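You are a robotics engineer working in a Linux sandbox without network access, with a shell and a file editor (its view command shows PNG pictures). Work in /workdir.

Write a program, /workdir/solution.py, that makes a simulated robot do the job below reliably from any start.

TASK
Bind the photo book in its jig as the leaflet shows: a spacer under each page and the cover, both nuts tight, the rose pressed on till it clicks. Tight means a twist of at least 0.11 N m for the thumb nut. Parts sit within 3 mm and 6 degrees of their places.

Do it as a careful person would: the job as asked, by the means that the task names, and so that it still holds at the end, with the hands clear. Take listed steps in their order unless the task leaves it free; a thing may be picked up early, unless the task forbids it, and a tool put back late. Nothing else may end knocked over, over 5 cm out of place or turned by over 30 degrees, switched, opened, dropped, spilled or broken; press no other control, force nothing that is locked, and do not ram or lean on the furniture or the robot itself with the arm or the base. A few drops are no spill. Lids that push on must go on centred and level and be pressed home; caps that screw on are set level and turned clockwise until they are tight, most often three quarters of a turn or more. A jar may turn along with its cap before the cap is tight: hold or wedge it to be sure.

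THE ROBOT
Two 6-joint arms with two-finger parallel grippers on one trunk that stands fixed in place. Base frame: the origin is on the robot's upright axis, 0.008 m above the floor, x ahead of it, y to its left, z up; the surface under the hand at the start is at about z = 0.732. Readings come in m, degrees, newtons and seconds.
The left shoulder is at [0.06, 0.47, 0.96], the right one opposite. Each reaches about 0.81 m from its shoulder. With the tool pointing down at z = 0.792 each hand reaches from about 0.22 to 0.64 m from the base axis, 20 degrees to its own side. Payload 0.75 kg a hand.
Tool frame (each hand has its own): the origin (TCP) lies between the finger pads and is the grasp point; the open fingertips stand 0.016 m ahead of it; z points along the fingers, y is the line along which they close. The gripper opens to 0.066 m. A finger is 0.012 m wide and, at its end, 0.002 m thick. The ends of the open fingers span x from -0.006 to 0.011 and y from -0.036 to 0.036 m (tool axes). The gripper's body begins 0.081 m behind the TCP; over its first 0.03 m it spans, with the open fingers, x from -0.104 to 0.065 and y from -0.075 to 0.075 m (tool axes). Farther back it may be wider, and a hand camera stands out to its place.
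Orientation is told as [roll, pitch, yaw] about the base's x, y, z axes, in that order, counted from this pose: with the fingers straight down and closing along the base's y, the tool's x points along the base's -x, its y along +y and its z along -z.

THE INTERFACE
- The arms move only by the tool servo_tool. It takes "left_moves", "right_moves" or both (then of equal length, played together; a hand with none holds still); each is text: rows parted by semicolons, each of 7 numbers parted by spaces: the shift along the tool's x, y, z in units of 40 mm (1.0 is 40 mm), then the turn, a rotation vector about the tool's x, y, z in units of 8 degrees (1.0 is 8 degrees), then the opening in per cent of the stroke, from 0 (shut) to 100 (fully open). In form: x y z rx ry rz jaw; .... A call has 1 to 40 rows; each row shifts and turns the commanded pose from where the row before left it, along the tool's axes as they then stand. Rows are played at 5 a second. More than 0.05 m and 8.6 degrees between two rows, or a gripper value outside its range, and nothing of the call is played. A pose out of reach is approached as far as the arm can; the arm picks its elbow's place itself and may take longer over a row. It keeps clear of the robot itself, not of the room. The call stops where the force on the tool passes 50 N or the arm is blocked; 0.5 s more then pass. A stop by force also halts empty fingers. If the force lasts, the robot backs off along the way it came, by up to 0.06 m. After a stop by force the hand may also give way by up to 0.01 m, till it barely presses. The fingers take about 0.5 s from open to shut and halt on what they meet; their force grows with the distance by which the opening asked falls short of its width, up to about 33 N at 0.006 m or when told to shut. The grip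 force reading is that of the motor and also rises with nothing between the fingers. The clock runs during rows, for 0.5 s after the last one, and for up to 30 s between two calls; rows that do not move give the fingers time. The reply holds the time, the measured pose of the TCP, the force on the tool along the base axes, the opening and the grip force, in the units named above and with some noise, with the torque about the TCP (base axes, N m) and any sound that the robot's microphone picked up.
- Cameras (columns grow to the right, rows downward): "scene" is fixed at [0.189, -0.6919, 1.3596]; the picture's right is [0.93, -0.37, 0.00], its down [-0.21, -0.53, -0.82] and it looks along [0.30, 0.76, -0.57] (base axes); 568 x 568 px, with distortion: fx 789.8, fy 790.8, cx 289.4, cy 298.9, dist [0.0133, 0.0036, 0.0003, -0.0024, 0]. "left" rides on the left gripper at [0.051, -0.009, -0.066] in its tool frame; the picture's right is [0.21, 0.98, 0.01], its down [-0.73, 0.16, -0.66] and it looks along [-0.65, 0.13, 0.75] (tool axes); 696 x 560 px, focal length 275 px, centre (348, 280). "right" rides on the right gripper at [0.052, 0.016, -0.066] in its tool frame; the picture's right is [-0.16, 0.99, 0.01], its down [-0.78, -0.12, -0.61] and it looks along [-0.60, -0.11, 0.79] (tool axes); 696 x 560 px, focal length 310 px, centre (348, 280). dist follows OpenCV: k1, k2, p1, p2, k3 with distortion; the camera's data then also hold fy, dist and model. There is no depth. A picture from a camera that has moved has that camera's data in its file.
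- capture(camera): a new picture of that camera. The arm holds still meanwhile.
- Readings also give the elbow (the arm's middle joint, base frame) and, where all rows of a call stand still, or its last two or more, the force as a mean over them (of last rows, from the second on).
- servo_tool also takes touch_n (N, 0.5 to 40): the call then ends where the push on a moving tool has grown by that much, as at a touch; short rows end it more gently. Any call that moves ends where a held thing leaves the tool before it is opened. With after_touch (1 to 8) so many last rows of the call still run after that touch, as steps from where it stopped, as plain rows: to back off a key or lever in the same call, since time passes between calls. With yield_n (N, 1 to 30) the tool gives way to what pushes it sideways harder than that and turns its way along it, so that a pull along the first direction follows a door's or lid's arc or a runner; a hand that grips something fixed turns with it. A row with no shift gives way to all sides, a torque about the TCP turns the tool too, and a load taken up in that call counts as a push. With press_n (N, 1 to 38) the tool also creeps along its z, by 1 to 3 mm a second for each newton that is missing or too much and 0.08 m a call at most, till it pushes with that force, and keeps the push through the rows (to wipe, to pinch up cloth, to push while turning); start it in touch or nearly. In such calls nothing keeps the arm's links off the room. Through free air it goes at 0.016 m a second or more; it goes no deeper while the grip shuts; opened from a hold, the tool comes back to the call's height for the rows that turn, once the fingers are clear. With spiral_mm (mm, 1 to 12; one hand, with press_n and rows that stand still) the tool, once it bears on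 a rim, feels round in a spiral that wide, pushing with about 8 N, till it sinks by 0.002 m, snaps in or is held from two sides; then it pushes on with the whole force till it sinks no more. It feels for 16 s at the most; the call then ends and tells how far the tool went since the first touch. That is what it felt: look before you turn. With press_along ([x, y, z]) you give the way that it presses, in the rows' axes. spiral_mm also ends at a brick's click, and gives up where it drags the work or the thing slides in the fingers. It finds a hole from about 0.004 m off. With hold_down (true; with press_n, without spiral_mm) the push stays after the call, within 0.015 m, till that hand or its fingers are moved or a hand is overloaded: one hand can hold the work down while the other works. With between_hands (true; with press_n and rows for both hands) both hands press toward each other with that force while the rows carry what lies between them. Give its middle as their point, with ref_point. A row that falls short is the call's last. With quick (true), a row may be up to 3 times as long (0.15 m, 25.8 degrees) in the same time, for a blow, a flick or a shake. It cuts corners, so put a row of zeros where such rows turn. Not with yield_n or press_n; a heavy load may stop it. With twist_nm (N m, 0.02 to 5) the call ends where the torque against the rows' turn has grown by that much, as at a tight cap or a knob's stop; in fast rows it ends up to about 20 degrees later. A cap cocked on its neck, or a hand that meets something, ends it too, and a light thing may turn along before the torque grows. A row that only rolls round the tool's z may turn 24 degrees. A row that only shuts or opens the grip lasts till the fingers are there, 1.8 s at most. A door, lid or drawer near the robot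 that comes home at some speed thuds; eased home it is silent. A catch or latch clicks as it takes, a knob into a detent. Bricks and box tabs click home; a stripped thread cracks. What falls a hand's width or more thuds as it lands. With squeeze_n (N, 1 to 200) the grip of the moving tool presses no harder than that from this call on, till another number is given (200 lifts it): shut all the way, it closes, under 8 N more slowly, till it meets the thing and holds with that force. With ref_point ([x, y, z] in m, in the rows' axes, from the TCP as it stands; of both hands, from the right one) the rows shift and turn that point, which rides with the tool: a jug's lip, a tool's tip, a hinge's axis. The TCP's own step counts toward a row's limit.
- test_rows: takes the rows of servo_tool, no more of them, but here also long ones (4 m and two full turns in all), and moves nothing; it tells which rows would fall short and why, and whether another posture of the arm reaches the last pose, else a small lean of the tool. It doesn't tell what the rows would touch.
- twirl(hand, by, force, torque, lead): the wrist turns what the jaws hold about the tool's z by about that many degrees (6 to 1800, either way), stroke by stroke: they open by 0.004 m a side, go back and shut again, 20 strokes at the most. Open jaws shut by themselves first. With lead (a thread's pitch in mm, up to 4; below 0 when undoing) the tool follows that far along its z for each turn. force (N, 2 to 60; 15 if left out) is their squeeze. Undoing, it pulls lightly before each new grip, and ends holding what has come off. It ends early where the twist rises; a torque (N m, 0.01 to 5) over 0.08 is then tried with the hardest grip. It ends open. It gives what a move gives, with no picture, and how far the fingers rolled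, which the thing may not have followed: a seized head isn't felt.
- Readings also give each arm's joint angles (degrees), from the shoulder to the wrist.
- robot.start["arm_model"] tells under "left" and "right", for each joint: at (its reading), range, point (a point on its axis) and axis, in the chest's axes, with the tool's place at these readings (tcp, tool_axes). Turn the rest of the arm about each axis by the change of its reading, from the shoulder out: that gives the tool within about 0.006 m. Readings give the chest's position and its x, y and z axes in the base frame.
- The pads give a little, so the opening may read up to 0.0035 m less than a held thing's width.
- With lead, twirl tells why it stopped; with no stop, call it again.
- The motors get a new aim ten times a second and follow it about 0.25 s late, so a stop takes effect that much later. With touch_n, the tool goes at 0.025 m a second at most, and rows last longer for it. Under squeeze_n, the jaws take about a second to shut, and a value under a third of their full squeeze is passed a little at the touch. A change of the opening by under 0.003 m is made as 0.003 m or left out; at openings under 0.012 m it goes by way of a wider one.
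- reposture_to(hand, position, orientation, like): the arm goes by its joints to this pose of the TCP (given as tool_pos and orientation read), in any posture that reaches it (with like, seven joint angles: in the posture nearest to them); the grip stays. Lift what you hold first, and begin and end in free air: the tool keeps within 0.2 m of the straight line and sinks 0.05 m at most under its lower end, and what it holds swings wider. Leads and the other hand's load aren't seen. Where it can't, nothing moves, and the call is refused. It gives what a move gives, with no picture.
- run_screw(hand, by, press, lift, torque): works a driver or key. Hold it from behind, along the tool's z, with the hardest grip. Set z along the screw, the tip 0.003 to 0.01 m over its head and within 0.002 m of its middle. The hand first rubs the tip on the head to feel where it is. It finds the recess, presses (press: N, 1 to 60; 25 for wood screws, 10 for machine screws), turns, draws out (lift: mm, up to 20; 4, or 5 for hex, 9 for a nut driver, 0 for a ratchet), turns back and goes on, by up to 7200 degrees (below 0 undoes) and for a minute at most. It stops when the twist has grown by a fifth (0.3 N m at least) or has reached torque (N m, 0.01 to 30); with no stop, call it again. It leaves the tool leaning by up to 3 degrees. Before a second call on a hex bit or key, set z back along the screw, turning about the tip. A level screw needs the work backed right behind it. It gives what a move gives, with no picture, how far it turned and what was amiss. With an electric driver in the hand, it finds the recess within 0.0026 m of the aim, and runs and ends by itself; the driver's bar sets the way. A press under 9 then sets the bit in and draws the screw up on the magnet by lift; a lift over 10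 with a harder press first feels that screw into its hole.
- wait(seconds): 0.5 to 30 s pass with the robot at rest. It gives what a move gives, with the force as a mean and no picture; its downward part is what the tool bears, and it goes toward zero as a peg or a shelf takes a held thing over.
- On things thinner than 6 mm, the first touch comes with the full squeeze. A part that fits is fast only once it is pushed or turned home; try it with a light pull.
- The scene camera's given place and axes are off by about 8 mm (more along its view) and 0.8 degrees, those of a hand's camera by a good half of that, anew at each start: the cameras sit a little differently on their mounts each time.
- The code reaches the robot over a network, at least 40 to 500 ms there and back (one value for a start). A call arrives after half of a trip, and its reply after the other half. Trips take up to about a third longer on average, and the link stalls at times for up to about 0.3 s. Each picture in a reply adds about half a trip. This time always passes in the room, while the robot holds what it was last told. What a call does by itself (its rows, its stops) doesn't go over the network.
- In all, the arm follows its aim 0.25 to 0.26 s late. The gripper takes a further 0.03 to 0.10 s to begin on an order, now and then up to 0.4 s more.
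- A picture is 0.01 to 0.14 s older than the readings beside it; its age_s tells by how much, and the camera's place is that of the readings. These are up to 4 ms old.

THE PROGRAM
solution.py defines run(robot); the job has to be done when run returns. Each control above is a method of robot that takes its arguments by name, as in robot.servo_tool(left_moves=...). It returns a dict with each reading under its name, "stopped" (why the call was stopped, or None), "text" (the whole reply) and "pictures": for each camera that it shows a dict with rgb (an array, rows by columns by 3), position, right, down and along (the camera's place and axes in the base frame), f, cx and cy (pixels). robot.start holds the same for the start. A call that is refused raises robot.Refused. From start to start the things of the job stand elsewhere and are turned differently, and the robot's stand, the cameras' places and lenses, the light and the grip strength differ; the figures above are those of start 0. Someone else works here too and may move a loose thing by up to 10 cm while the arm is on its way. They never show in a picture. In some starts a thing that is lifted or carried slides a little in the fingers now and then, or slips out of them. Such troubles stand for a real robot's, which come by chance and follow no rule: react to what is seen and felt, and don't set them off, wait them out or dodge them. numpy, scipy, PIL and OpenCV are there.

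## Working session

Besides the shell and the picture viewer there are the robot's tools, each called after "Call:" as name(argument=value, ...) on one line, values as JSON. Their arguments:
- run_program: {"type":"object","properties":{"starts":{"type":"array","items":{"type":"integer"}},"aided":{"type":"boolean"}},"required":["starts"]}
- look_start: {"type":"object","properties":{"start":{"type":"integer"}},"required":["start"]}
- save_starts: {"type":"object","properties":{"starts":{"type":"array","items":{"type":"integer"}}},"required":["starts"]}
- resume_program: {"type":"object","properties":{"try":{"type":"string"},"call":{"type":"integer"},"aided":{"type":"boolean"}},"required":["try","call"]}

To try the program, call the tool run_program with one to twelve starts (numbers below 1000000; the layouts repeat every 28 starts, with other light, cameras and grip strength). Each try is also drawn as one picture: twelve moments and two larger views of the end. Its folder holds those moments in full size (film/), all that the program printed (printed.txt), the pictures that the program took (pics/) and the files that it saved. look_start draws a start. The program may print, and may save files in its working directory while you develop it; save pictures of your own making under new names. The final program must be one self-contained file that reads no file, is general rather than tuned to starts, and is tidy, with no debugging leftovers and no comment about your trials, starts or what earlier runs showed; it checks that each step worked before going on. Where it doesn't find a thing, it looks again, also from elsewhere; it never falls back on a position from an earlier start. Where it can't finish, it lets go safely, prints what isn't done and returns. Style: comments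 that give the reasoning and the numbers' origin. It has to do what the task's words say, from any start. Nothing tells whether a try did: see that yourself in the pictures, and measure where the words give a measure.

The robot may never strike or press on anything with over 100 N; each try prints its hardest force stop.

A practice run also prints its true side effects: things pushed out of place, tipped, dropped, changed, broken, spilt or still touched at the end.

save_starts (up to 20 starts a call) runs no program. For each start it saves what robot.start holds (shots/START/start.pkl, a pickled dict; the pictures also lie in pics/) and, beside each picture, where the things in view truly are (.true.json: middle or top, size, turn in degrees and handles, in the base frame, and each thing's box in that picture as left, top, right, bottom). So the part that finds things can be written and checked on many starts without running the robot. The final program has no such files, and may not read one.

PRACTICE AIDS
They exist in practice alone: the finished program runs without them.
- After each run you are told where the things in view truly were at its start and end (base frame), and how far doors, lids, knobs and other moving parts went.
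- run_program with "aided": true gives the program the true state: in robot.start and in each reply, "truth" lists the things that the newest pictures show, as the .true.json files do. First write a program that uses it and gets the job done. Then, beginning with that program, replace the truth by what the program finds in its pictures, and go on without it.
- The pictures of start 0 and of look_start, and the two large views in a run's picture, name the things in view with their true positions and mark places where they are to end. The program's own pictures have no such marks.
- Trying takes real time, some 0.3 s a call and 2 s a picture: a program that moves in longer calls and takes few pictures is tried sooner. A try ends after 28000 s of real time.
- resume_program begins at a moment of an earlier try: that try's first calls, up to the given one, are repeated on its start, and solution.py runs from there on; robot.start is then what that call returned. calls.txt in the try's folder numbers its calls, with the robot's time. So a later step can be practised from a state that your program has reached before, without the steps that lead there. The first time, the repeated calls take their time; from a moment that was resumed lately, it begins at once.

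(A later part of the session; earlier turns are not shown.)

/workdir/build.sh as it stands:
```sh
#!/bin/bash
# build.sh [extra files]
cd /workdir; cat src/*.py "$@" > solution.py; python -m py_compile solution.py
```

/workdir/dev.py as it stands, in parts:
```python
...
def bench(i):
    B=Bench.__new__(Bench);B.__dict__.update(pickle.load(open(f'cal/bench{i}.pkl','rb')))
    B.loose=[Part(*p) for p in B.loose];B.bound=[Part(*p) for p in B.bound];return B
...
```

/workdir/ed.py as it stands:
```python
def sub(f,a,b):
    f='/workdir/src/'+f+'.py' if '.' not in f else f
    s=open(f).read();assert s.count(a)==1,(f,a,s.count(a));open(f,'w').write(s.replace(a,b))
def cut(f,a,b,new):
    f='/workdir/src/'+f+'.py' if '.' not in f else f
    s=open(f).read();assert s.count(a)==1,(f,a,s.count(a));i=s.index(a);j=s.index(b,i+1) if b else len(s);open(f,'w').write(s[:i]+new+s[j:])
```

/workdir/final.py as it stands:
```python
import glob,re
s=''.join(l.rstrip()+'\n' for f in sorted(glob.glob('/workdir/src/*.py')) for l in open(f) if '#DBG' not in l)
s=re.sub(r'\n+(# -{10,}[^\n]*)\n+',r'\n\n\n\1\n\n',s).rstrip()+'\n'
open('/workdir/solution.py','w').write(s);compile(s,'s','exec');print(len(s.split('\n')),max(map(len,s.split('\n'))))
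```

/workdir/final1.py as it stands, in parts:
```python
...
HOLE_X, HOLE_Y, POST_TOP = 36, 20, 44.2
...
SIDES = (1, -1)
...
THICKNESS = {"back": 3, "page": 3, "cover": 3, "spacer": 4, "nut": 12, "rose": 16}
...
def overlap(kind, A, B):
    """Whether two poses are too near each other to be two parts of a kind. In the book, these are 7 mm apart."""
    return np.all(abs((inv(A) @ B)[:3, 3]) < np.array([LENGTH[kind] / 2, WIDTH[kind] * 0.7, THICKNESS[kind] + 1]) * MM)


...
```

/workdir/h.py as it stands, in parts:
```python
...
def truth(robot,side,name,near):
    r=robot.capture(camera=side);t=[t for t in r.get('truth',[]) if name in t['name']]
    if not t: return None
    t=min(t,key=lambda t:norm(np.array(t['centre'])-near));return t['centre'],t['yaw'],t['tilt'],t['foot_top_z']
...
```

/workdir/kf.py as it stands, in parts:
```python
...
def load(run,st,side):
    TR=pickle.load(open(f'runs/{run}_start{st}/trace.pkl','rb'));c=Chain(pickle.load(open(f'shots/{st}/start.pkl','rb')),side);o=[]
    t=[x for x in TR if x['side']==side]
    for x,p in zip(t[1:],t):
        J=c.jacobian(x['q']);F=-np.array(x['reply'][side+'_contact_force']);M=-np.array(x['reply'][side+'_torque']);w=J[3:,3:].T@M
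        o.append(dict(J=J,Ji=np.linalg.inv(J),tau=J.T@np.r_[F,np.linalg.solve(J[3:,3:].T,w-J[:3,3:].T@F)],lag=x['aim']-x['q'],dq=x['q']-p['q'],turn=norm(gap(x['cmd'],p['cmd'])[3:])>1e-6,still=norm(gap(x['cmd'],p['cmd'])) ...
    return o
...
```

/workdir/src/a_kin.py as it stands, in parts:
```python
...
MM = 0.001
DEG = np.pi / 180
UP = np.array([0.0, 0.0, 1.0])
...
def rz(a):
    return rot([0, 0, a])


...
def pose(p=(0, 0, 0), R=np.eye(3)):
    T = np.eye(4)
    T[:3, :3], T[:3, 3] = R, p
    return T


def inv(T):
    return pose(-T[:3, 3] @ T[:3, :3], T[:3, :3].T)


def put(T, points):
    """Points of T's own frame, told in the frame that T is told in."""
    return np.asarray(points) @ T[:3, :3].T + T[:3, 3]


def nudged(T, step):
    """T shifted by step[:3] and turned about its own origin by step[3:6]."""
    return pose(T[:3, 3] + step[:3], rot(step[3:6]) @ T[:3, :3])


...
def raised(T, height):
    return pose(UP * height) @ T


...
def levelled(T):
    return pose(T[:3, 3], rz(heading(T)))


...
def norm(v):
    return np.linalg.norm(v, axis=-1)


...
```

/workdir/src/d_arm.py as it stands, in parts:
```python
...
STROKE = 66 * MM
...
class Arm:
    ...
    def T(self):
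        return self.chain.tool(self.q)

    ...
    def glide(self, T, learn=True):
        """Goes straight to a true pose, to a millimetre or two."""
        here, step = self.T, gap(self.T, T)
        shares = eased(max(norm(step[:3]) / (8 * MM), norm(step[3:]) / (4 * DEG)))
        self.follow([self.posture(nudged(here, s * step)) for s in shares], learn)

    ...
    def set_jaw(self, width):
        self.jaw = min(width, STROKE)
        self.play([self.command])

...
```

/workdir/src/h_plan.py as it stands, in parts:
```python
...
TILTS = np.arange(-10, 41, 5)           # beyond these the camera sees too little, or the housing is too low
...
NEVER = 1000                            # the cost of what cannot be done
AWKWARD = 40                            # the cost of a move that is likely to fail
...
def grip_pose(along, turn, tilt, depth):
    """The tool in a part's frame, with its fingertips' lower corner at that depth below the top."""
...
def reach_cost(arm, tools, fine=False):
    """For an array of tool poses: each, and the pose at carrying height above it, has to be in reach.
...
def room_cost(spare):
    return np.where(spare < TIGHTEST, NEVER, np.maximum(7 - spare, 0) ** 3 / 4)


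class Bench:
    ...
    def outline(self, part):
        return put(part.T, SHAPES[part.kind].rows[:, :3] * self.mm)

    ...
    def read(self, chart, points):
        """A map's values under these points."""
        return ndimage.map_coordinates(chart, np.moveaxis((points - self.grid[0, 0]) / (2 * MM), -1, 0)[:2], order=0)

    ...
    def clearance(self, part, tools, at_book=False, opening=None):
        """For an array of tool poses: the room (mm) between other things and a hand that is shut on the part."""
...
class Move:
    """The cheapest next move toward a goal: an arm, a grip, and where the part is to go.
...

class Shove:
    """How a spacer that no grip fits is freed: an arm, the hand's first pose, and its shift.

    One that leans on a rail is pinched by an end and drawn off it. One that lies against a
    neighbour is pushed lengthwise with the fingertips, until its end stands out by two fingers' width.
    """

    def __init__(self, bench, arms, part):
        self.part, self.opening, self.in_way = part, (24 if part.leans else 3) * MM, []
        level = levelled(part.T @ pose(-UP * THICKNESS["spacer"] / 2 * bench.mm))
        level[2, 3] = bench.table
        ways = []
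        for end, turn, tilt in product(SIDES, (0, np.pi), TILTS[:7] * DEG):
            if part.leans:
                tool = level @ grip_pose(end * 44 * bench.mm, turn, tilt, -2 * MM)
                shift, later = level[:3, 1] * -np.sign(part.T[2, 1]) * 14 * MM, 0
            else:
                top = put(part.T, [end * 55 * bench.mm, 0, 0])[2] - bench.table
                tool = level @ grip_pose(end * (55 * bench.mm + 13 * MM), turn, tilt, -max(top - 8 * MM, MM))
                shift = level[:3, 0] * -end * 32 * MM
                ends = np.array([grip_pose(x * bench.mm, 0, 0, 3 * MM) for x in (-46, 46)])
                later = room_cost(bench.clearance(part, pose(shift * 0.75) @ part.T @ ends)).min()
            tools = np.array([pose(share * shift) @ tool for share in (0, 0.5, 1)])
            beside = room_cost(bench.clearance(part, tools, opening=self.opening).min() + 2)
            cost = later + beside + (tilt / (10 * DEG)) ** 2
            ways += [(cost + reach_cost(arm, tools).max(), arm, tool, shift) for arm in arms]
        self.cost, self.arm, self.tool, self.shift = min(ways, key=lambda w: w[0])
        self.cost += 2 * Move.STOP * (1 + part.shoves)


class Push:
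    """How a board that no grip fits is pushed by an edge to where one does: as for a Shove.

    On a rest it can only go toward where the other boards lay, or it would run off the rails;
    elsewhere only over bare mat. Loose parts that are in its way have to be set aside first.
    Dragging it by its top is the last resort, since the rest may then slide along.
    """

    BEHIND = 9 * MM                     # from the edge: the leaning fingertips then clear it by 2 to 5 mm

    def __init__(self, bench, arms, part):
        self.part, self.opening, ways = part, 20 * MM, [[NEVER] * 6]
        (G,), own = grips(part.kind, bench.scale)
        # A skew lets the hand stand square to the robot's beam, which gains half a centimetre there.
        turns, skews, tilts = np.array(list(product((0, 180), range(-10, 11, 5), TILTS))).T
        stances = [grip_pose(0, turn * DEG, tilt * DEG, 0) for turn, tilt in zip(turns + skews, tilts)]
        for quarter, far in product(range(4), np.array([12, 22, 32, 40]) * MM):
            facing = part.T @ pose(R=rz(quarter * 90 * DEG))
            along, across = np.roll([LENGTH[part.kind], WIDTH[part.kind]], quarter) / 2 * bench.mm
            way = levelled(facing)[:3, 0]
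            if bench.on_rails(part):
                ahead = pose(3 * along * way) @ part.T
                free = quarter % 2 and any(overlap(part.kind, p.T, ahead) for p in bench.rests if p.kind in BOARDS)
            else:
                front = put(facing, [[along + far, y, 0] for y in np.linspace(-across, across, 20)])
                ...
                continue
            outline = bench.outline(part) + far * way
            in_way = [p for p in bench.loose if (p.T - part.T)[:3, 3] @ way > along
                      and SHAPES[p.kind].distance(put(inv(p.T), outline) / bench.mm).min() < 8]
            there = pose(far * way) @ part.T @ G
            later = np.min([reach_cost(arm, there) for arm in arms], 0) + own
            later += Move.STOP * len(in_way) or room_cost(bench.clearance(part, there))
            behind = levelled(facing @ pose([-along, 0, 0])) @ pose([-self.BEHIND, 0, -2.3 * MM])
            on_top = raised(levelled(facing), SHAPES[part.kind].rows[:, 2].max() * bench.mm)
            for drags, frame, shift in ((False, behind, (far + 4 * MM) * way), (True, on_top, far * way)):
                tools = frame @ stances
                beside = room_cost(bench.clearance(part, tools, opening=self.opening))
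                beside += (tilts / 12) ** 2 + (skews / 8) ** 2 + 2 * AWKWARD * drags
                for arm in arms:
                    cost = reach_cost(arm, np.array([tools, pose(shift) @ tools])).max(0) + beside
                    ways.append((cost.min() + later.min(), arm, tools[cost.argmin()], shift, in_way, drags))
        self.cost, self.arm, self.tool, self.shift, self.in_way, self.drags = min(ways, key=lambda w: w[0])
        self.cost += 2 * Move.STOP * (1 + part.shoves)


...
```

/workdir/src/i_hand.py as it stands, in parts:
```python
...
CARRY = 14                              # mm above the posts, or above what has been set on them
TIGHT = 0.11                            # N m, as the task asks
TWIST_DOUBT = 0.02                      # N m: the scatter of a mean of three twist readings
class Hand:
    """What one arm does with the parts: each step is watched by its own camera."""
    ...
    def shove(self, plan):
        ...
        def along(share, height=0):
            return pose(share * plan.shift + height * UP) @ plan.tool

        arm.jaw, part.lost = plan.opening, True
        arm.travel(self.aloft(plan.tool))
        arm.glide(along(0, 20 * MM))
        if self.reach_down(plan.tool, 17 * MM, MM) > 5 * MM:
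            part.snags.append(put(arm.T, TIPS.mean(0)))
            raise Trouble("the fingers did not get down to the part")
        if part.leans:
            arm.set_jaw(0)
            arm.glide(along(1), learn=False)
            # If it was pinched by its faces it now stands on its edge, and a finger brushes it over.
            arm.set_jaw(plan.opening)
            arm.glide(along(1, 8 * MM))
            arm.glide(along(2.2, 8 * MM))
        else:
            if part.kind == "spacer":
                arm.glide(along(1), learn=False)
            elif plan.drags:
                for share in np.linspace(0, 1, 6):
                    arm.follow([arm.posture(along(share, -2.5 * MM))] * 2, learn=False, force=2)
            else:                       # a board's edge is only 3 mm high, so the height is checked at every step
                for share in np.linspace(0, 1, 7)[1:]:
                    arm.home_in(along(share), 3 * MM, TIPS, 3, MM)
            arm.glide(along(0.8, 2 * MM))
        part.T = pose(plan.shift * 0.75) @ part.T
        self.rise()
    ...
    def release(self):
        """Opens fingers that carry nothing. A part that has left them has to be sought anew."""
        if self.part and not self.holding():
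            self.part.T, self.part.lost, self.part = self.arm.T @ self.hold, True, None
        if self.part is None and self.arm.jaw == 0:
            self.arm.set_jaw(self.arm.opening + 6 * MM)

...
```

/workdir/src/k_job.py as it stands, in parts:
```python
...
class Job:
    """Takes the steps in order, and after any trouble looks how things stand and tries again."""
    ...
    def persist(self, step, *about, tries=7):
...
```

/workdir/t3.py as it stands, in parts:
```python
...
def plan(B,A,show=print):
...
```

View /workdir/v/sh.png

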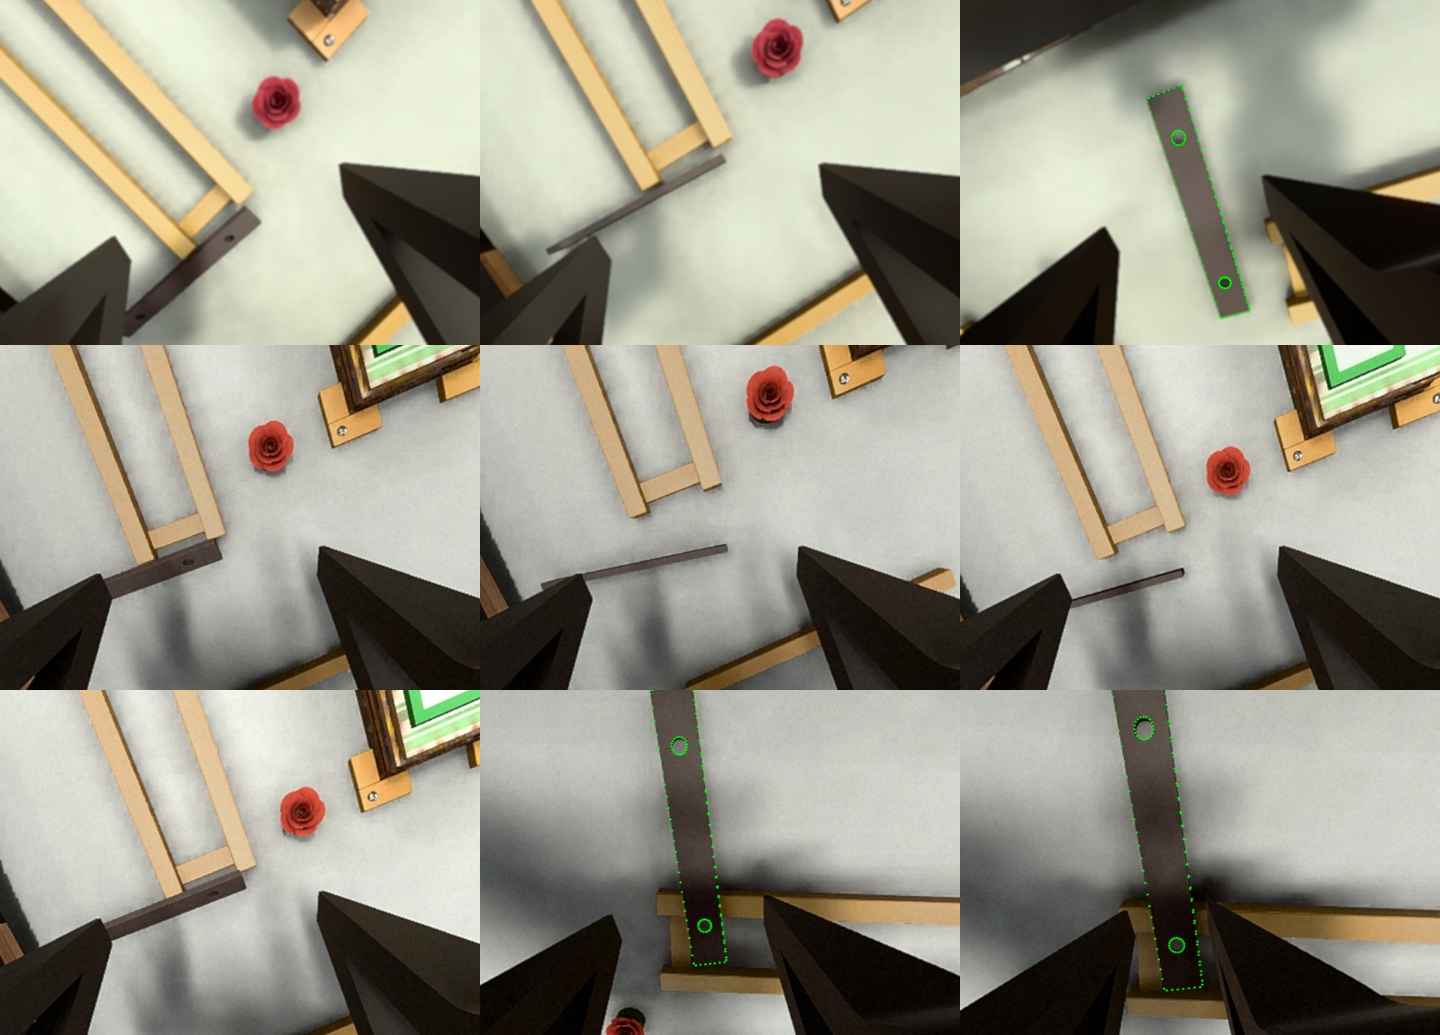

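```bash
cd /workdir && python - <<'E'
from ed import *
cut('h_plan','class Shove:','class Push:','''class Shove:
    """How a spacer that no grip fits is freed: an arm, the hand's first pose, and its shift.

    One that leans on a rail is pinched by an end and drawn off it. One that lies against a
    neighbour is pushed lengthwise with the fingertips, until its end stands out by two fingers' width.
    """

    def __init__(self, bench, arms, part):
        self.part, self.opening, self.in_way = part, (24 if part.leans else 3) * MM, []
        level = levelled(part.T @ pose(-UP * THICKNESS["spacer"] / 2 * bench.mm))
        level[2, 3] = bench.table
        away, ways = level[:3, 1] * -np.sign(part.T[2, 1]), []
        if abs(part.T[2, 1]) > np.sin(70 * DEG):        # on its edge, its lean does not tell where the rail is
            away *= max(SIDES, key=lambda s: bench.read(bench.spare, bench.outline(part) + s * away * 25 * MM).mean())
        for end, turn, tilt in product(SIDES, (0, np.pi), TILTS[:7] * DEG):
            inward = level[:3, 0] * -end * 32 * MM
            if part.leans:
                tool = level @ grip_pose(end * 44 * bench.mm, turn, tilt, -2 * MM)
                shift, later = away * 14 * MM, 0
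            else:
                top = put(part.T, [end * 55 * bench.mm, 0, 0])[2] - bench.table
                tool = level @ grip_pose(end * (55 * bench.mm + 13 * MM), turn, tilt, -max(top - 8 * MM, MM))
                ends = np.array([grip_pose(x * bench.mm, 0, 0, 3 * MM) for x in (-46, 46)])
                shift, later = inward, room_cost(bench.clearance(part, pose(inward * 0.75) @ part.T @ ends)).min()
            tools = np.array([pose(step) @ tool for step in (0 * shift, shift / 2, shift, inward)])
            beside = room_cost(bench.clearance(part, tools[:3], opening=self.opening).min() + 2)
            cost = later + beside + (tilt / (10 * DEG)) ** 2
            ways += [(cost + reach_cost(arm, tools).max(), arm, tool, shift, inward) for arm in arms]
        self.cost, self.arm, self.tool, self.shift, self.inward = min(ways, key=lambda w: w[0])
        self.cost += 2 * Move.STOP * (1 + part.shoves)


''')
cut('i_hand','''            arm.set_jaw(0)
            arm.glide(along(1), learn=False)''','''        else:
            if part.kind == "spacer"''','''            arm.set_jaw(PINCH)
            arm.glide(along(1), learn=False)
            # If it was pinched by its faces it now stands on its edge, and a finger brushes it over:
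            # high up and near its middle, or it would only swivel.
            arm.set_jaw(plan.opening)
            for share, inward in ((1, 0), (1, 1), (2.5, 1)):
                arm.glide(pose(inward * plan.inward) @ along(share, 10 * MM))
''')
sub('i_hand','self.arm.jaw == 0:\n            self.arm.set_jaw(self.arm.opening + 6','self.arm.jaw <= PINCH:\n            self.arm.set_jaw(self.arm.opening + 6')
sub('i_hand','TIGHT = 0.11 ','PINCH = 2.5 * MM                        # about 8 N on a spacer\'s faces; the full grip would lever it into the mat\nTIGHT = 0.11 ')
sub('h_plan','''    Dragging it by its top is the last resort, since the rest may then slide along.
''','''    The last resort is to drag it, with the corners of the wide open fingertips in its two holes:
    they have to bear down for that, so the rest may slide along.
''')
cut('h_plan','''            on_top = raised(''','''                for arm in arms:
                    cost = reach_cost(arm, np.array([tools, pose(shift)''','''            in_holes = levelled(part.T @ pose([0, HOLE_Y * bench.mm, 0], rz(90 * DEG)))
            for frame, opening, shift, tolls in ((behind, 20 * MM, (far + 4 * MM) * way, pushing),
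                                                 (in_holes, STROKE, far * way, dragging)):
                tools = frame @ stances
                beside = room_cost(bench.clearance(part, tools, opening=opening)) + tolls
''')
sub('h_plan','tools[cost.argmin()], shift, in_way, drags))','tools[cost.argmin()], opening, shift, in_way))')
sub('h_plan','self.cost, self.arm, self.tool, self.shift, self.in_way, self.drags = min','self.cost, self.arm, self.tool, self.opening, self.shift, self.in_way = min')
sub('h_plan','self.part, self.opening, ways = part, 20 * MM, [[NEVER] * 6]','self.part, ways = part, [[NEVER] * 6]')
sub('h_plan','''        for quarter, far in product(range(4)''','''        pushing, dragging = (tilts / 12) ** 2 + (skews / 8) ** 2, 2 * AWKWARD + (40 - tilts) + NEVER * abs(skews)
        for quarter, far in product(range(4)''')
sub('i_hand','elif plan.drags:','elif plan.opening == STROKE:')
E
sed -n '/    def shove/,/    def pick/p' src/i_hand.py
python - <<'E'
import glob,json,os
out={}
for f in glob.glob('/workdir/shots/*/**/*.true.json',recursive=True):
    try: J=json.load(open(f))
    except Exception: continue
    J=J if isinstance(J,list) else J.get('things',J.get('truth',[]))
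    for t in J:
        if 'spacer' in t['name'] and t.get('tilt',0)>12: out.setdefault(int(f.split('/')[3]),set()).add((tuple(t['centre']),t['tilt']))
for k in sorted(out): print(k,out[k])
print(sorted(int(d) for d in os.listdir('/workdir/shots')))
E
cat > x6.py <<'E'

def run(robot):
    mine=pickle.load(open('/workdir/ids.pkl','rb')).get(tuple(robot.start['pictures']['scene']['position']))
    job=Job(robot);job.persist(job.get_bearings,tries=3);B=job.bench
    def tr(n,p): 
        a=min(job.arms,key=lambda a:norm(a.T[:3,3]-p));print('   truth',n,truth(robot,a.side,n,p))
    class Done(BaseException): pass
    _c=Job.carry_out
    def c(self,move):
        if move.part.name==want: print('   would pick, cost %.0f'%move.cost);raise Done
        _c(self,move)
    Job.carry_out=c
    _s=Hand.shove
    def s(self,plan):
        print('   shove',plan.part.name,plan.opening,plan.shift/MM);_s(self,plan);self.arm.set_jaw(STROKE);tr(plan.part.kind,plan.part.T[:3,3]);tr('rest',plan.part.T[:3,3])
    Hand.shove=s
    flat=[p for p in B.loose if p.kind=='spacer' and not p.leans]
    _se=Job.search
    Job.search=lambda self,n:[p for p in _se(self,n) if not any(overlap('spacer',q.T,p.T) for q in flat)]
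    for want in ['spacer']+['pink']*(mine in (125,153,13)):
        Push.BEHIND=40*MM
        try: job.persist(job.mount,want,tries=3)
        except Done: pass
        except Trouble as t: print(t)
E
./build.sh h.py x6.py
```

```text
    def shove(self, plan):
        arm, part = self.arm, plan.part

        def along(share, height=0):
            return pose(share * plan.shift + height * UP) @ plan.tool

        arm.jaw, part.lost = plan.opening, True
        arm.travel(self.aloft(plan.tool))
        arm.glide(along(0, 20 * MM))
        if self.reach_down(plan.tool, 17 * MM, MM) > 5 * MM:
            part.snags.append(put(arm.T, TIPS.mean(0)))
            raise Trouble("the fingers did not get down to the part")
        if part.leans:
            arm.set_jaw(PINCH)
            arm.glide(along(1), learn=False)
            # If it was pinched by its faces it now stands on its edge, and a finger brushes it over:
            # high up and near its middle, or it would only swivel.
            arm.set_jaw(plan.opening)
            for share, inward in ((1, 0), (1, 1), (2.5, 1)):
                arm.glide(pose(inward * plan.inward) @ along(share, 10 * MM))
        else:
            if part.kind == "spacer":
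                arm.glide(along(1), learn=False)
            elif plan.opening == STROKE:
                for share in np.linspace(0, 1, 6):
                    arm.follow([arm.posture(along(share, -2.5 * MM))] * 2, learn=False, force=2)
            else:                       # a board's edge is only 3 mm high, so the height is checked at every step
                for share in np.linspace(0, 1, 7)[1:]:
                    arm.home_in(along(share), 3 * MM, TIPS, 3, MM)
            arm.glide(along(0.8, 2 * MM))
        part.T = pose(plan.shift * 0.75) @ part.T
        self.rise()

    def pick(self, part, grip):
3 {((0.271, -0.062, 0.74), 43)}
13 {((0.253, -0.144, 0.747), 63)}
16 {((0.376, -0.115, 0.741), 180)}
31 {((0.271, -0.062, 0.74), 43)}
41 {((0.253, -0.144, 0.747), 63)}
59 {((0.271, -0.062, 0.74), 43)}
69 {((0.253, -0.144, 0.747), 63)}
[0, 1, 2, 3, 4, 5, 6, 7, 8, 9, 10, 11, 12, 13, 14, 15, 16, 17, 28, 31, 41, 59, 69]
```

Call:
run_program(starts=[716085,13,125,153], aided=true)

```text
start 716085: the program ran to its end; ended at 219 s after 81 calls; force stops 0; side effects: none; picture: runs/061_start716085/film.png
truly, at the start (base frame, m): spacer strip middle [0.264, 0.041, 0.752], turned -9.0 degrees; book page middle [0.222, 0.186, 0.752], turned -99.0 degrees; spacer strip middle [0.265, -0.011, 0.752], turned 9.0 degrees; book page middle [0.3, 0.174, 0.752], turned 84.0 degrees; spacer strip middle [0.262, -0.057, 0.752], turned -16.0 degrees; book page middle [0.297, -0.274, 0.753], turned 115.0 degrees; spacer strip middle [0.252, -0.093, 0.75], turned 0.0 degrees; book page middle [0.384, -0.248, 0.753], turned 95.0 degrees; spacer strip middle [0.253, -0.144, 0.747], turned -1.0 degrees; book cover middle [0.389, 0.158, 0.753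], turned 67.0 degrees; thumb nut middle [0.513, 0.004, 0.745], turned -11.0 degrees; thumb nut middle [0.524, -0.131, 0.745], turned 80.0 degrees; rose button middle [0.348, -0.111, 0.747], turned -11.0 degrees; board rest middle [0.303, 0.173, 0.744], turned -103.0 degrees; board rest middle [0.283, -0.027, 0.744], turned 1.0 degrees; dress form middle [0.291, 0.308, 0.755], turned -72.0 degrees
truly, at the end (base frame, m): spacer strip middle [0.272, 0.038, 0.752], turned -6.0 degrees; book page middle [0.222, 0.186, 0.752], turned -99.0 degrees; spacer strip middle [0.271, -0.014, 0.752], turned 10.0 degrees; book page middle [0.3, 0.174, 0.752], turned 84.0 degrees; spacer strip middle [0.267, -0.059, 0.752], turned -11.0 degrees; book page middle [0.297, -0.274, 0.753], turned 115.0 degrees; spacer strip middle [0.255, -0.096, 0.75], turned -4.0 degrees; book page middle [0.384, -0.248, 0.753], turned 95.0 degrees; spacer strip middle [0.251, -0.164, 0.741], turned -2.0 degrees; book cover middle [0.389, 0.158, 0.753], turned 67.0 degrees; thumb nut middle [0.513, 0.004, 0.745], turned -11.0 degrees; thumb nut middle [0.524, -0.131, 0.745], turned 80.0 degrees; rose button middle [0.348, -0.111, 0.747], turned -11.0 degrees; board rest middle [0.294, -0.025, 0.744], turned -3.0 degrees; board rest middle [0.342, -0.26, 0.744], turned -80.0 degrees; book back board middle [0.413, -0.047, 0.762], turned -87.0 degrees
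truly, parts that move: pink mailer left inner wall turns from 90 (shut) to 0 (open) degrees: -0 at the start, -0 to -0 on the way, -0 at the end; pink mailer left front ear turns from 90 (shut) to 0 (open) degrees: -0 at the start, -0 to -0 on the way, -0 at the end; pink mailer left outer wall turns from 90 (shut) to 0 (open) degrees: -0 at the start, -0 to -0 on the way, -0 at the end; pink mailer left wall top turns from 90 (shut) to 0 (open) degrees: -0 at the start, -0 to -0 on the way, -0 at the end
   shove spacer 0.024 [ -0.09 -14.    -0.  ]
   truth spacer ([0.251, -0.164, 0.741], -2.0, 180, [0.739, 0.743])
   truth rest ([0.294, -0.025, 0.744], -3.0, 0, [0.739, 0.75])
   would pick, cost 0

start 13: the program ran to its end; ended at 338 s after 151 calls; force stops 0; side effects: none; picture: runs/061_start13/film.png
truly, at the start (base frame, m): spacer strip middle [0.264, 0.041, 0.752], turned -10.0 degrees; book page middle [0.222, 0.186, 0.752], turned -99.0 degrees; spacer strip middle [0.265, -0.011, 0.752], turned 9.0 degrees; book page middle [0.3, 0.174, 0.752], turned 84.0 degrees; spacer strip middle [0.262, -0.057, 0.752], turned -16.0 degrees; book page middle [0.296, -0.274, 0.753], turned 115.0 degrees; spacer strip middle [0.252, -0.093, 0.75], turned 0.0 degrees; book page middle [0.384, -0.248, 0.753], turned 95.0 degrees; spacer strip middle [0.253, -0.144, 0.747], turned -1.0 degrees; book cover middle [0.389, 0.157, 0.753], turned 67.0 degrees; thumb nut middle [0.513, 0.003, 0.745], turned -11.0 degrees; thumb nut middle [0.524, -0.131, 0.745], turned 80.0 degrees; rose button middle [0.348, -0.111, 0.747], turned -11.0 degrees; board rest middle [0.303, 0.173, 0.744], turned -103.0 degrees; dress form middle [0.291, 0.308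, 0.755], turned -72.0 degrees; rose pot middle [0.34, 0.318, 0.754], turned -83.0 degrees
truly, at the end (base frame, m): spacer strip middle [0.267, 0.043, 0.752], turned -8.0 degrees; book page middle [0.259, 0.179, 0.752], turned -100.0 degrees; spacer strip middle [0.267, -0.009, 0.752], turned 10.0 degrees; spacer strip middle [0.265, -0.056, 0.752], turned -15.0 degrees; book page middle [0.296, -0.274, 0.753], turned 115.0 degrees; spacer strip middle [0.253, -0.092, 0.75], turned -1.0 degrees; book page middle [0.384, -0.248, 0.753], turned 95.0 degrees; spacer strip middle [0.251, -0.167, 0.741], turned -1.0 degrees; book cover middle [0.422, 0.152, 0.753], turned 67.0 degrees; thumb nut middle [0.524, -0.131, 0.745], turned 80.0 degrees; rose button middle [0.348, -0.111, 0.747], turned -11.0 degrees; board rest middle [0.336, 0.167, 0.744], turned -102.0 degrees; dress form middle [0.291, 0.308, 0.755], turned -72.0 degrees; rose pot middle [0.34, 0.318, 0.754], turned -83.0 degrees; board rest middle [0.286, -0.023, 0.744], turned 1.0 degrees; shop counter middle [0.257, 0.377, 0.756], turned -64.0 degrees
truly, parts that move: pink mailer left inner wall turns from 90 (shut) to 0 (open) degrees: -0 at the start, -0 to -0 on the way, -0 at the end; pink mailer left outer wall turns from 90 (shut) to 0 (open) degrees: -0 at the start, -0 to -0 on the way, -0 at the end; pink mailer left wall top turns from 90 (shut) to 0 (open) degrees: -0 at the start, -0 to -0 on the way, -0 at the end
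   shove spacer 0.024 [ -0.09 -14.    -0.  ]
   truth spacer ([0.251, -0.167, 0.741], -1.0, 180, [0.739, 0.743])
   truth rest ([0.286, -0.023, 0.744], 1.0, 0, [0.739, 0.75])
   would pick, cost 0
   shove pink 0.066 [39.53 -6.13  0.  ]
   truth page ([0.259, 0.179, 0.752], -100.0, 0, [0.749, 0.756])
   truth rest ([0.336, 0.167, 0.744], -102.0, 0, [0.739, 0.749])
   would pick, cost 15

start 125: the program ran to its end; ended at 367 s after 150 calls; force stops 0; side effects: none; picture: runs/061_start125/film.png
truly, at the start (base frame, m): spacer strip middle [0.264, 0.041, 0.752], turned -10.0 degrees; book page middle [0.222, 0.186, 0.752], turned -99.0 degrees; spacer strip middle [0.265, -0.011, 0.752], turned 9.0 degrees; book page middle [0.3, 0.174, 0.752], turned 84.0 degrees; spacer strip middle [0.262, -0.057, 0.752], turned -16.0 degrees; book page middle [0.296, -0.274, 0.753], turned 115.0 degrees; spacer strip middle [0.252, -0.093, 0.75], turned 0.0 degrees; book page middle [0.384, -0.248, 0.753], turned 95.0 degrees; spacer strip middle [0.253, -0.144, 0.747], turned -1.0 degrees; book cover middle [0.389, 0.157, 0.753], turned 67.0 degrees; thumb nut middle [0.513, 0.003, 0.745], turned -11.0 degrees; thumb nut middle [0.524, -0.131, 0.745], turned 80.0 degrees; rose button middle [0.348, -0.111, 0.747], turned -11.0 degrees; board rest middle [0.283, -0.027, 0.744], turned 1.0 degrees; book back board middle [0.413, -0.047, 0.762], turned -87.0 degrees; board rest middle [0.342, -0.26, 0.744], turned -80.0 degrees
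truly, at the end (base frame, m): 
truly, parts that move: pink mailer left inner wall turns from 90 (shut) to 0 (open) degrees: -0 at the start, -0 to -0 on the way, -0 at the end; pink mailer left front ear turns from 90 (shut) to 0 (open) degrees: -0 at the start, -0 to -0 on the way, -0 at the end; pink mailer left outer wall turns from 90 (shut) to 0 (open) degrees: -0 at the start, -0 to -0 on the way, -0 at the end; pink mailer left wall top turns from 90 (shut) to 0 (open) degrees: -0 at the start, -0 to -0 on the way, -0 at the end
   shove spacer 0.024 [ -0.09 -14.    -0.  ]
   truth spacer None
   truth rest None
   would pick, cost 0
   shove pink 0.066 [39.53 -6.11  0.  ]
   truth page None
   truth rest None
   would pick, cost 22

start 153: the program ran to its end; ended at 314 s after 150 calls; force stops 0; side effects: none; picture: runs/061_start153/film.png
truly, at the start (base frame, m): spacer strip middle [0.264, 0.041, 0.752], turned -9.0 degrees; spacer strip middle [0.265, -0.011, 0.752], turned 9.0 degrees; book page middle [0.3, 0.174, 0.752], turned 84.0 degrees; spacer strip middle [0.262, -0.057, 0.752], turned -16.0 degrees; book page middle [0.297, -0.274, 0.753], turned 115.0 degrees; spacer strip middle [0.252, -0.093, 0.75], turned 0.0 degrees; book page middle [0.384, -0.248, 0.753], turned 95.0 degrees; spacer strip middle [0.253, -0.144, 0.747], turned -1.0 degrees; book cover middle [0.389, 0.158, 0.753], turned 67.0 degrees; thumb nut middle [0.513, 0.004, 0.745], turned -11.0 degrees; thumb nut middle [0.524, -0.131, 0.745], turned 80.0 degrees; rose button middle [0.348, -0.111, 0.747], turned -11.0 degrees; board rest middle [0.283, -0.027, 0.744], turned 1.0 degrees; book back board middle [0.413, -0.047, 0.762],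 turned -87.0 degrees; board rest middle [0.303, 0.173, 0.744], turned -103.0 degrees; rose pot middle [0.34, 0.318, 0.754], turned -83.0 degrees
truly, at the end (base frame, m): spacer strip middle [0.265, 0.041, 0.752], turned -8.0 degrees; book page middle [0.256, 0.179, 0.752], turned -98.0 degrees; spacer strip middle [0.266, -0.011, 0.752], turned 12.0 degrees; book page middle [0.491, 0.163, 0.742], turned -91.0 degrees; book page middle [0.297, -0.274, 0.753], turned 115.0 degrees; book page middle [0.384, -0.248, 0.753], turned 95.0 degrees; spacer strip middle [0.25, -0.164, 0.741], turned 0.0 degrees; book cover middle [0.39, 0.157, 0.753], turned 67.0 degrees; thumb nut middle [0.513, 0.004, 0.745], turned -11.0 degrees; thumb nut middle [0.524, -0.131, 0.745], turned 80.0 degrees; rose button middle [0.348, -0.111, 0.747], turned -11.0 degrees; board rest middle [0.304, 0.173, 0.744], turned -103.0 degrees; dress form middle [0.291, 0.308, 0.755], turned -72.0 degrees; rose pot middle [0.34, 0.318, 0.754], turned -83.0 degrees; shop counter middle [0.257, 0.377, 0.756], turned -64.0 degrees; board rest middle [0.285, -0.023, 0.744], turned 2.0 degrees
truly, parts that move: pink mailer left inner wall turns from 90 (shut) to 0 (open) degrees: -0 at the start, -0 to -0 on the way, -0 at the end; pink mailer left front ear turns from 90 (shut) to 0 (open) degrees: -0 at the start, -0 to -0 on the way, -0 at the end; pink mailer left outer wall turns from 90 (shut) to 0 (open) degrees: -0 at the start, -0 to -0 on the way, -0 at the end; pink mailer left wall top turns from 90 (shut) to 0 (open) degrees: -0 at the start, -0 to -0 on the way, -0 at the end; pink mailer front wall turns from 90 (shut) to 0 (open) degrees: 0 at the start, 0 to 0 on the way, 0 at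 the end
   shove spacer 0.024 [ -0.07 -14.    -0.  ]
   truth spacer ([0.25, -0.164, 0.741], 0.0, 180, [0.739, 0.743])
   truth rest ([0.285, -0.023, 0.744], 2.0, 0, [0.739, 0.75])
   would pick, cost 0
   shove pink 0.066 [39.53 -6.12  0.  ]
   truth page ([0.256, 0.179, 0.752], -98.0, 0, [0.749, 0.756])
   truth rest ([0.304, 0.173, 0.744], -103.0, 0, [0.739, 0.749])
   would pick, cost 24
```

```bash
cd /workdir && md5sum solution.py final1.py && grep -c PINCH src/i_hand.py && grep -c in_holes src/h_plan.py && ls final.py x6.py ids.pkl && ./build.sh h.py x6.py && ls runs | tail -3
```

```text
381025521f0cdb7edd7a96f34f813ca5  solution.py
173e0fdf614dafaebf1f3ef3fae98075  final1.py
3
2
final.py
ids.pkl
x6.py
061_start13
061_start153
061_start716085
```

Call:
run_program(starts=[3,31,59], aided=true)

```text
start 3: the program ran to its end; ended at 209 s after 84 calls; force stops 0; side effects: none; picture: runs/062_start3/film.png
truly, at the start (base frame, m): spacer strip middle [0.303, 0.149, 0.744], turned -5.0 degrees; book page middle [0.499, 0.214, 0.747], turned -105.0 degrees; spacer strip middle [0.301, 0.107, 0.744], turned -13.0 degrees; book page middle [0.312, -0.163, 0.746], turned 88.0 degrees; spacer strip middle [0.292, 0.022, 0.744], turned -18.0 degrees; book page middle [0.399, -0.171, 0.746], turned -87.0 degrees; spacer strip middle [0.279, -0.013, 0.743], turned -9.0 degrees; book page middle [0.583, 0.2, 0.747], turned -105.0 degrees; spacer strip middle [0.271, -0.062, 0.74], turned -9.0 degrees; book cover middle [0.402, 0.234, 0.747], turned 75.0 degrees; thumb nut middle [0.494, -0.202, 0.739], turned -74.0 degrees; thumb nut middle [0.502, -0.097, 0.739], turned 133.0 degrees; rose button middle [0.424, 0.119, 0.741],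 turned 120.0 degrees; board rest middle [0.36, -0.167, 0.737], turned -97.0 degrees; board rest middle [0.317, 0.054, 0.738], turned 0.0 degrees; book back board middle [0.456, 0.013, 0.756], turned -92.0 degrees
truly, at the end (base frame, m): spacer strip middle [0.302, 0.146, 0.744], turned -5.0 degrees; book page middle [0.499, 0.214, 0.747], turned -105.0 degrees; spacer strip middle [0.301, 0.104, 0.744], turned -13.0 degrees; book page middle [0.312, -0.163, 0.746], turned 88.0 degrees; spacer strip middle [0.292, 0.019, 0.744], turned -18.0 degrees; book page middle [0.399, -0.171, 0.746], turned -87.0 degrees; spacer strip middle [0.278, -0.016, 0.743], turned -11.0 degrees; book page middle [0.583, 0.2, 0.747], turned -105.0 degrees; spacer strip middle [0.266, -0.073, 0.735], turned -16.0 degrees; book cover middle [0.402, 0.234, 0.747], turned 75.0 degrees; thumb nut middle [0.494, -0.202, 0.739], turned -74.0 degrees; thumb nut middle [0.502, -0.097, 0.739], turned 133.0 degrees; rose button middle [0.424, 0.119, 0.741], turned 120.0 degrees; board rest middle [0.317, 0.052, 0.738], turned 0.0 degrees; board rest middle [0.36, -0.167, 0.737], turned -97.0 degrees; book back board middle [0.456, 0.013, 0.756], turned -92.0 degrees
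truly, parts that move: pink mailer left inner wall turns from 90 (shut) to 0 (open) degrees: -0 at the start, -0 to -0 on the way, -0 at the end; pink mailer left wall top turns from 90 (shut) to 0 (open) degrees: -0 at the start, -0 to -0 on the way, -0 at the end; pink mailer front wall turns from 90 (shut) to 0 (open) degrees: 0 at the start, 0 to 0 on the way, 0 at the end; pink mailer left outer wall turns from 90 (shut) to 0 (open) degrees: -0 at the start, -0 to -0 on the way, -0 at the end
   shove spacer 0.024 [ -2.19 -13.83   0.  ]
   truth spacer ([0.266, -0.073, 0.735], -16.0, 180, [0.733, 0.737])
   truth rest ([0.36, -0.167, 0.737], -97.0, 0, [0.733, 0.742])
   would pick, cost 0

start 31: the program ran to its end; ended at 207 s after 78 calls; force stops 0; side effects: none; picture: runs/062_start31/film.png
truly, at the start (base frame, m): spacer strip middle [0.303, 0.149, 0.744], turned -5.0 degrees; book page middle [0.499, 0.214, 0.747], turned -105.0 degrees; spacer strip middle [0.301, 0.107, 0.744], turned -13.0 degrees; book page middle [0.312, -0.163, 0.746], turned 88.0 degrees; spacer strip middle [0.292, 0.022, 0.744], turned -18.0 degrees; book page middle [0.399, -0.171, 0.746], turned -87.0 degrees; spacer strip middle [0.279, -0.013, 0.743], turned -9.0 degrees; book page middle [0.583, 0.2, 0.747], turned -105.0 degrees; spacer strip middle [0.271, -0.062, 0.74], turned -9.0 degrees; book cover middle [0.402, 0.234, 0.747], turned 75.0 degrees; thumb nut middle [0.494, -0.202, 0.739], turned -74.0 degrees; thumb nut middle [0.502, -0.097, 0.739], turned 133.0 degrees; rose button middle [0.424, 0.119, 0.741], turned 120.0 degrees; dress form middle [0.392, 0.316, 0.75], turned -98.0 degrees; board rest middle [0.36, -0.167, 0.737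], turned -97.0 degrees; board rest middle [0.494, 0.211, 0.738], turned -97.0 degrees
truly, at the end (base frame, m): 
truly, parts that move: pink mailer left inner wall turns from 90 (shut) to 0 (open) degrees: -0 at the start, -0 to -0 on the way, -0 at the end; pink mailer left wall top turns from 90 (shut) to 0 (open) degrees: -0 at the start, -0 to -0 on the way, -0 at the end; pink mailer front wall turns from 90 (shut) to 0 (open) degrees: 0 at the start, 0 to 0 on the way, 0 at the end; pink mailer left outer wall turns from 90 (shut) to 0 (open) degrees: -0 at the start, -0 to -0 on the way, -0 at the end
   shove spacer 0.024 [ -2.18 -13.83   0.  ]
   truth spacer None
   truth rest None
   would pick, cost 0

start 59: the program ran to its end; ended at 493 s after 218 calls; force stops 0; side effects: none; picture: runs/062_start59/film.png
truly, at the start (base frame, m): spacer strip middle [0.303, 0.149, 0.744], turned -5.0 degrees; book page middle [0.499, 0.214, 0.747], turned -105.0 degrees; spacer strip middle [0.301, 0.107, 0.744], turned -13.0 degrees; book page middle [0.312, -0.163, 0.746], turned 88.0 degrees; spacer strip middle [0.292, 0.022, 0.744], turned -18.0 degrees; book page middle [0.399, -0.171, 0.746], turned -87.0 degrees; spacer strip middle [0.279, -0.013, 0.743], turned -9.0 degrees; book page middle [0.583, 0.2, 0.747], turned -105.0 degrees; spacer strip middle [0.271, -0.062, 0.74], turned -9.0 degrees; book cover middle [0.402, 0.234, 0.747], turned 75.0 degrees; thumb nut middle [0.494, -0.202, 0.739], turned -74.0 degrees; thumb nut middle [0.502, -0.097, 0.739], turned 133.0 degrees; rose button middle [0.424, 0.119, 0.741], turned 120.0 degrees; dress form middle [0.392, 0.316, 0.75], turned -98.0 degrees; board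 rest middle [0.494, 0.211, 0.738], turned -97.0 degrees; rose pot middle [0.423, 0.383, 0.747], turned -77.0 degrees
truly, at the end (base frame, m): spacer strip middle [0.303, 0.149, 0.744], turned -5.0 degrees; book page middle [0.499, 0.214, 0.747], turned -105.0 degrees; spacer strip middle [0.301, 0.107, 0.744], turned -13.0 degrees; book page middle [0.314, -0.177, 0.746], turned 92.0 degrees; spacer strip middle [0.292, 0.022, 0.744], turned -18.0 degrees; book page middle [0.4, -0.172, 0.746], turned -87.0 degrees; spacer strip middle [0.278, -0.013, 0.743], turned -9.0 degrees; book page middle [0.583, 0.2, 0.747], turned -105.0 degrees; spacer strip middle [0.265, -0.127, 0.741], turned 21.0 degrees; book cover middle [0.402, 0.234, 0.747], turned 75.0 degrees; thumb nut middle [0.494, -0.202, 0.739], turned -74.0 degrees; thumb nut middle [0.502, -0.097, 0.739], turned 133.0 degrees; rose button middle [0.424, 0.119, 0.741], turned 120.0 degrees; board rest middle [0.36, -0.167, 0.737], turned -96.0 degrees; board rest middle [0.317, 0.054, 0.738], turned 0.0 degrees; pink mailer left inner wall middle [0.332, -0.296, 0.734], turned to -0.0 degrees (shut 90.0, open 0.0)
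truly, parts that move: pink mailer left inner wall turns from 90 (shut) to 0 (open) degrees: -0 at the start, -0 to -0 on the way, -0 at the end; pink mailer front wall turns from 90 (shut) to 0 (open) degrees: 0 at the start, 0 to 0 on the way, 0 at the end; pink mailer left outer wall turns from 90 (shut) to 0 (open) degrees: -0 at the start, -0 to -0 on the way, -0 at the end; pink mailer left wall top turns from 90 (shut) to 0 (open) degrees: -0 at the start, -0 to -0 on the way, -0 at the end
   shove spacer 0.024 [ -2.24 -13.82   0.  ]
   truth spacer ([0.267, -0.085, 0.741], -11.0, 90, [0.733, 0.749])
   truth rest ([0.36, -0.167, 0.737], -97.0, 0, [0.733, 0.742])
Looking again, since no hand can take the spacer part as it seems to lie.
   shove spacer 0.024 [ -2.83 -13.71   0.  ]
   truth spacer ([0.264, -0.107, 0.741], 1.0, 90, [0.733, 0.749])
   truth rest ([0.36, -0.167, 0.737], -97.0, 0, [0.733, 0.742])
   shove spacer 0.024 [  0.28 -14.    -0.  ]
   truth spacer ([0.265, -0.127, 0.741], 21.0, 106, [0.733, 0.749])
   truth rest ([0.36, -0.167, 0.737], -96.0, 0, [0.733, 0.742])
Looking again, since no hand can take the spacer part as it seems to lie.
Looking again, since no hand can take the spacer part as it seems to lie.
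3 tries at it failed
```

```bash
cd /workdir && python - <<'E'
from ed import *
cut('h_plan','''        for end, turn, tilt in product(SIDES, (0, np.pi), TILTS[:7] * DEG):''','''        self.cost += 2 * Move.STOP * (1 + part.shoves)


class Push''','''        for end, turn, tilt in product(SIDES, (0, np.pi), TILTS[:7] * DEG):
            if part.leans:
                tool = level @ grip_pose(end * 44 * bench.mm, turn, tilt, -2 * MM)
                shift, later = away * 14 * MM, 0
                # On its edge it topples from 14 degrees on. The lift keeps the lower finger off the mat.
                last = nudged(level, np.r_[shift + UP * 6 * MM, np.cross(UP, away) * 27 * DEG]) @ inv(level) @ tool
            else:
                top = put(part.T, [end * 55 * bench.mm, 0, 0])[2] - bench.table
                tool = level @ grip_pose(end * (55 * bench.mm + 13 * MM), turn, tilt, -max(top - 8 * MM, MM))
                shift = level[:3, 0] * -end * 32 * MM
                ends = np.array([grip_pose(x * bench.mm, 0, 0, 3 * MM) for x in (-46, 46)])
                later = room_cost(bench.clearance(part, pose(shift * 0.75) @ part.T @ ends)).min()
                last = pose(shift) @ tool
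            tools = np.array([pose(share * shift) @ tool for share in (0, 0.5, 1)] + [last])
            beside = room_cost(bench.clearance(part, tools, opening=self.opening).min() + 2)
            cost = later + beside + (tilt / (10 * DEG)) ** 2
            ways += [(cost + reach_cost(arm, tools).max(), arm, tool, shift, last) for arm in arms]
        self.cost, self.arm, self.tool, self.shift, self.last = min(ways, key=lambda w: w[0])
''')
sub('h_plan','''    One that leans on a rail is pinched by an end and drawn off it. One that lies against a
    neighbour is pushed lengthwise with the fingertips, until its end stands out by two fingers' width.
''','''    One that leans on a rail is pinched by an end, drawn off it and tipped over, since the pinch
    may stand it on its edge. One that lies against a neighbour is pushed lengthwise with the
    fingertips, until its end stands out by two fingers' width.
''')
cut('i_hand','''            # If it was pinched by its faces''','''        else:
            if part.kind == "spacer"''','''            arm.glide(plan.last, learn=False)
            arm.set_jaw(plan.opening)
            arm.glide(pose(plan.shift / 2 + 10 * MM * UP) @ plan.last)
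''')
E
sed -i "s/+\['pink'\]\*(mine in (125,153,13))//" x6.py; ./build.sh h.py x6.py; grep -E "shove|TROUBLE" runs/062_start59/log.txt | cut -c1-140
```

```text
  4 shove spacer right cost 26.7 True 0 0 yaw 171 [267.99 -62.84 740.08] [ -2.24 -13.82   0.  ] tilt 0
 24   TROUBLE mount no hand can take the spacer part as it seems to lie
 28 shove spacer right cost 82.3 True 0 0 yaw 168 [265.14 -82.92 739.43] [ -2.83 -13.71   0.  ] tilt 20
 36 shove spacer right cost 64.5 True 0 0 yaw -179 [ 263.74 -104.37  739.  ] [  0.28 -14.    -0.  ] tilt 20
 52   TROUBLE mount no hand can take the spacer part as it seems to lie
 60   TROUBLE mount no hand can take the spacer part as it seems to lie
```

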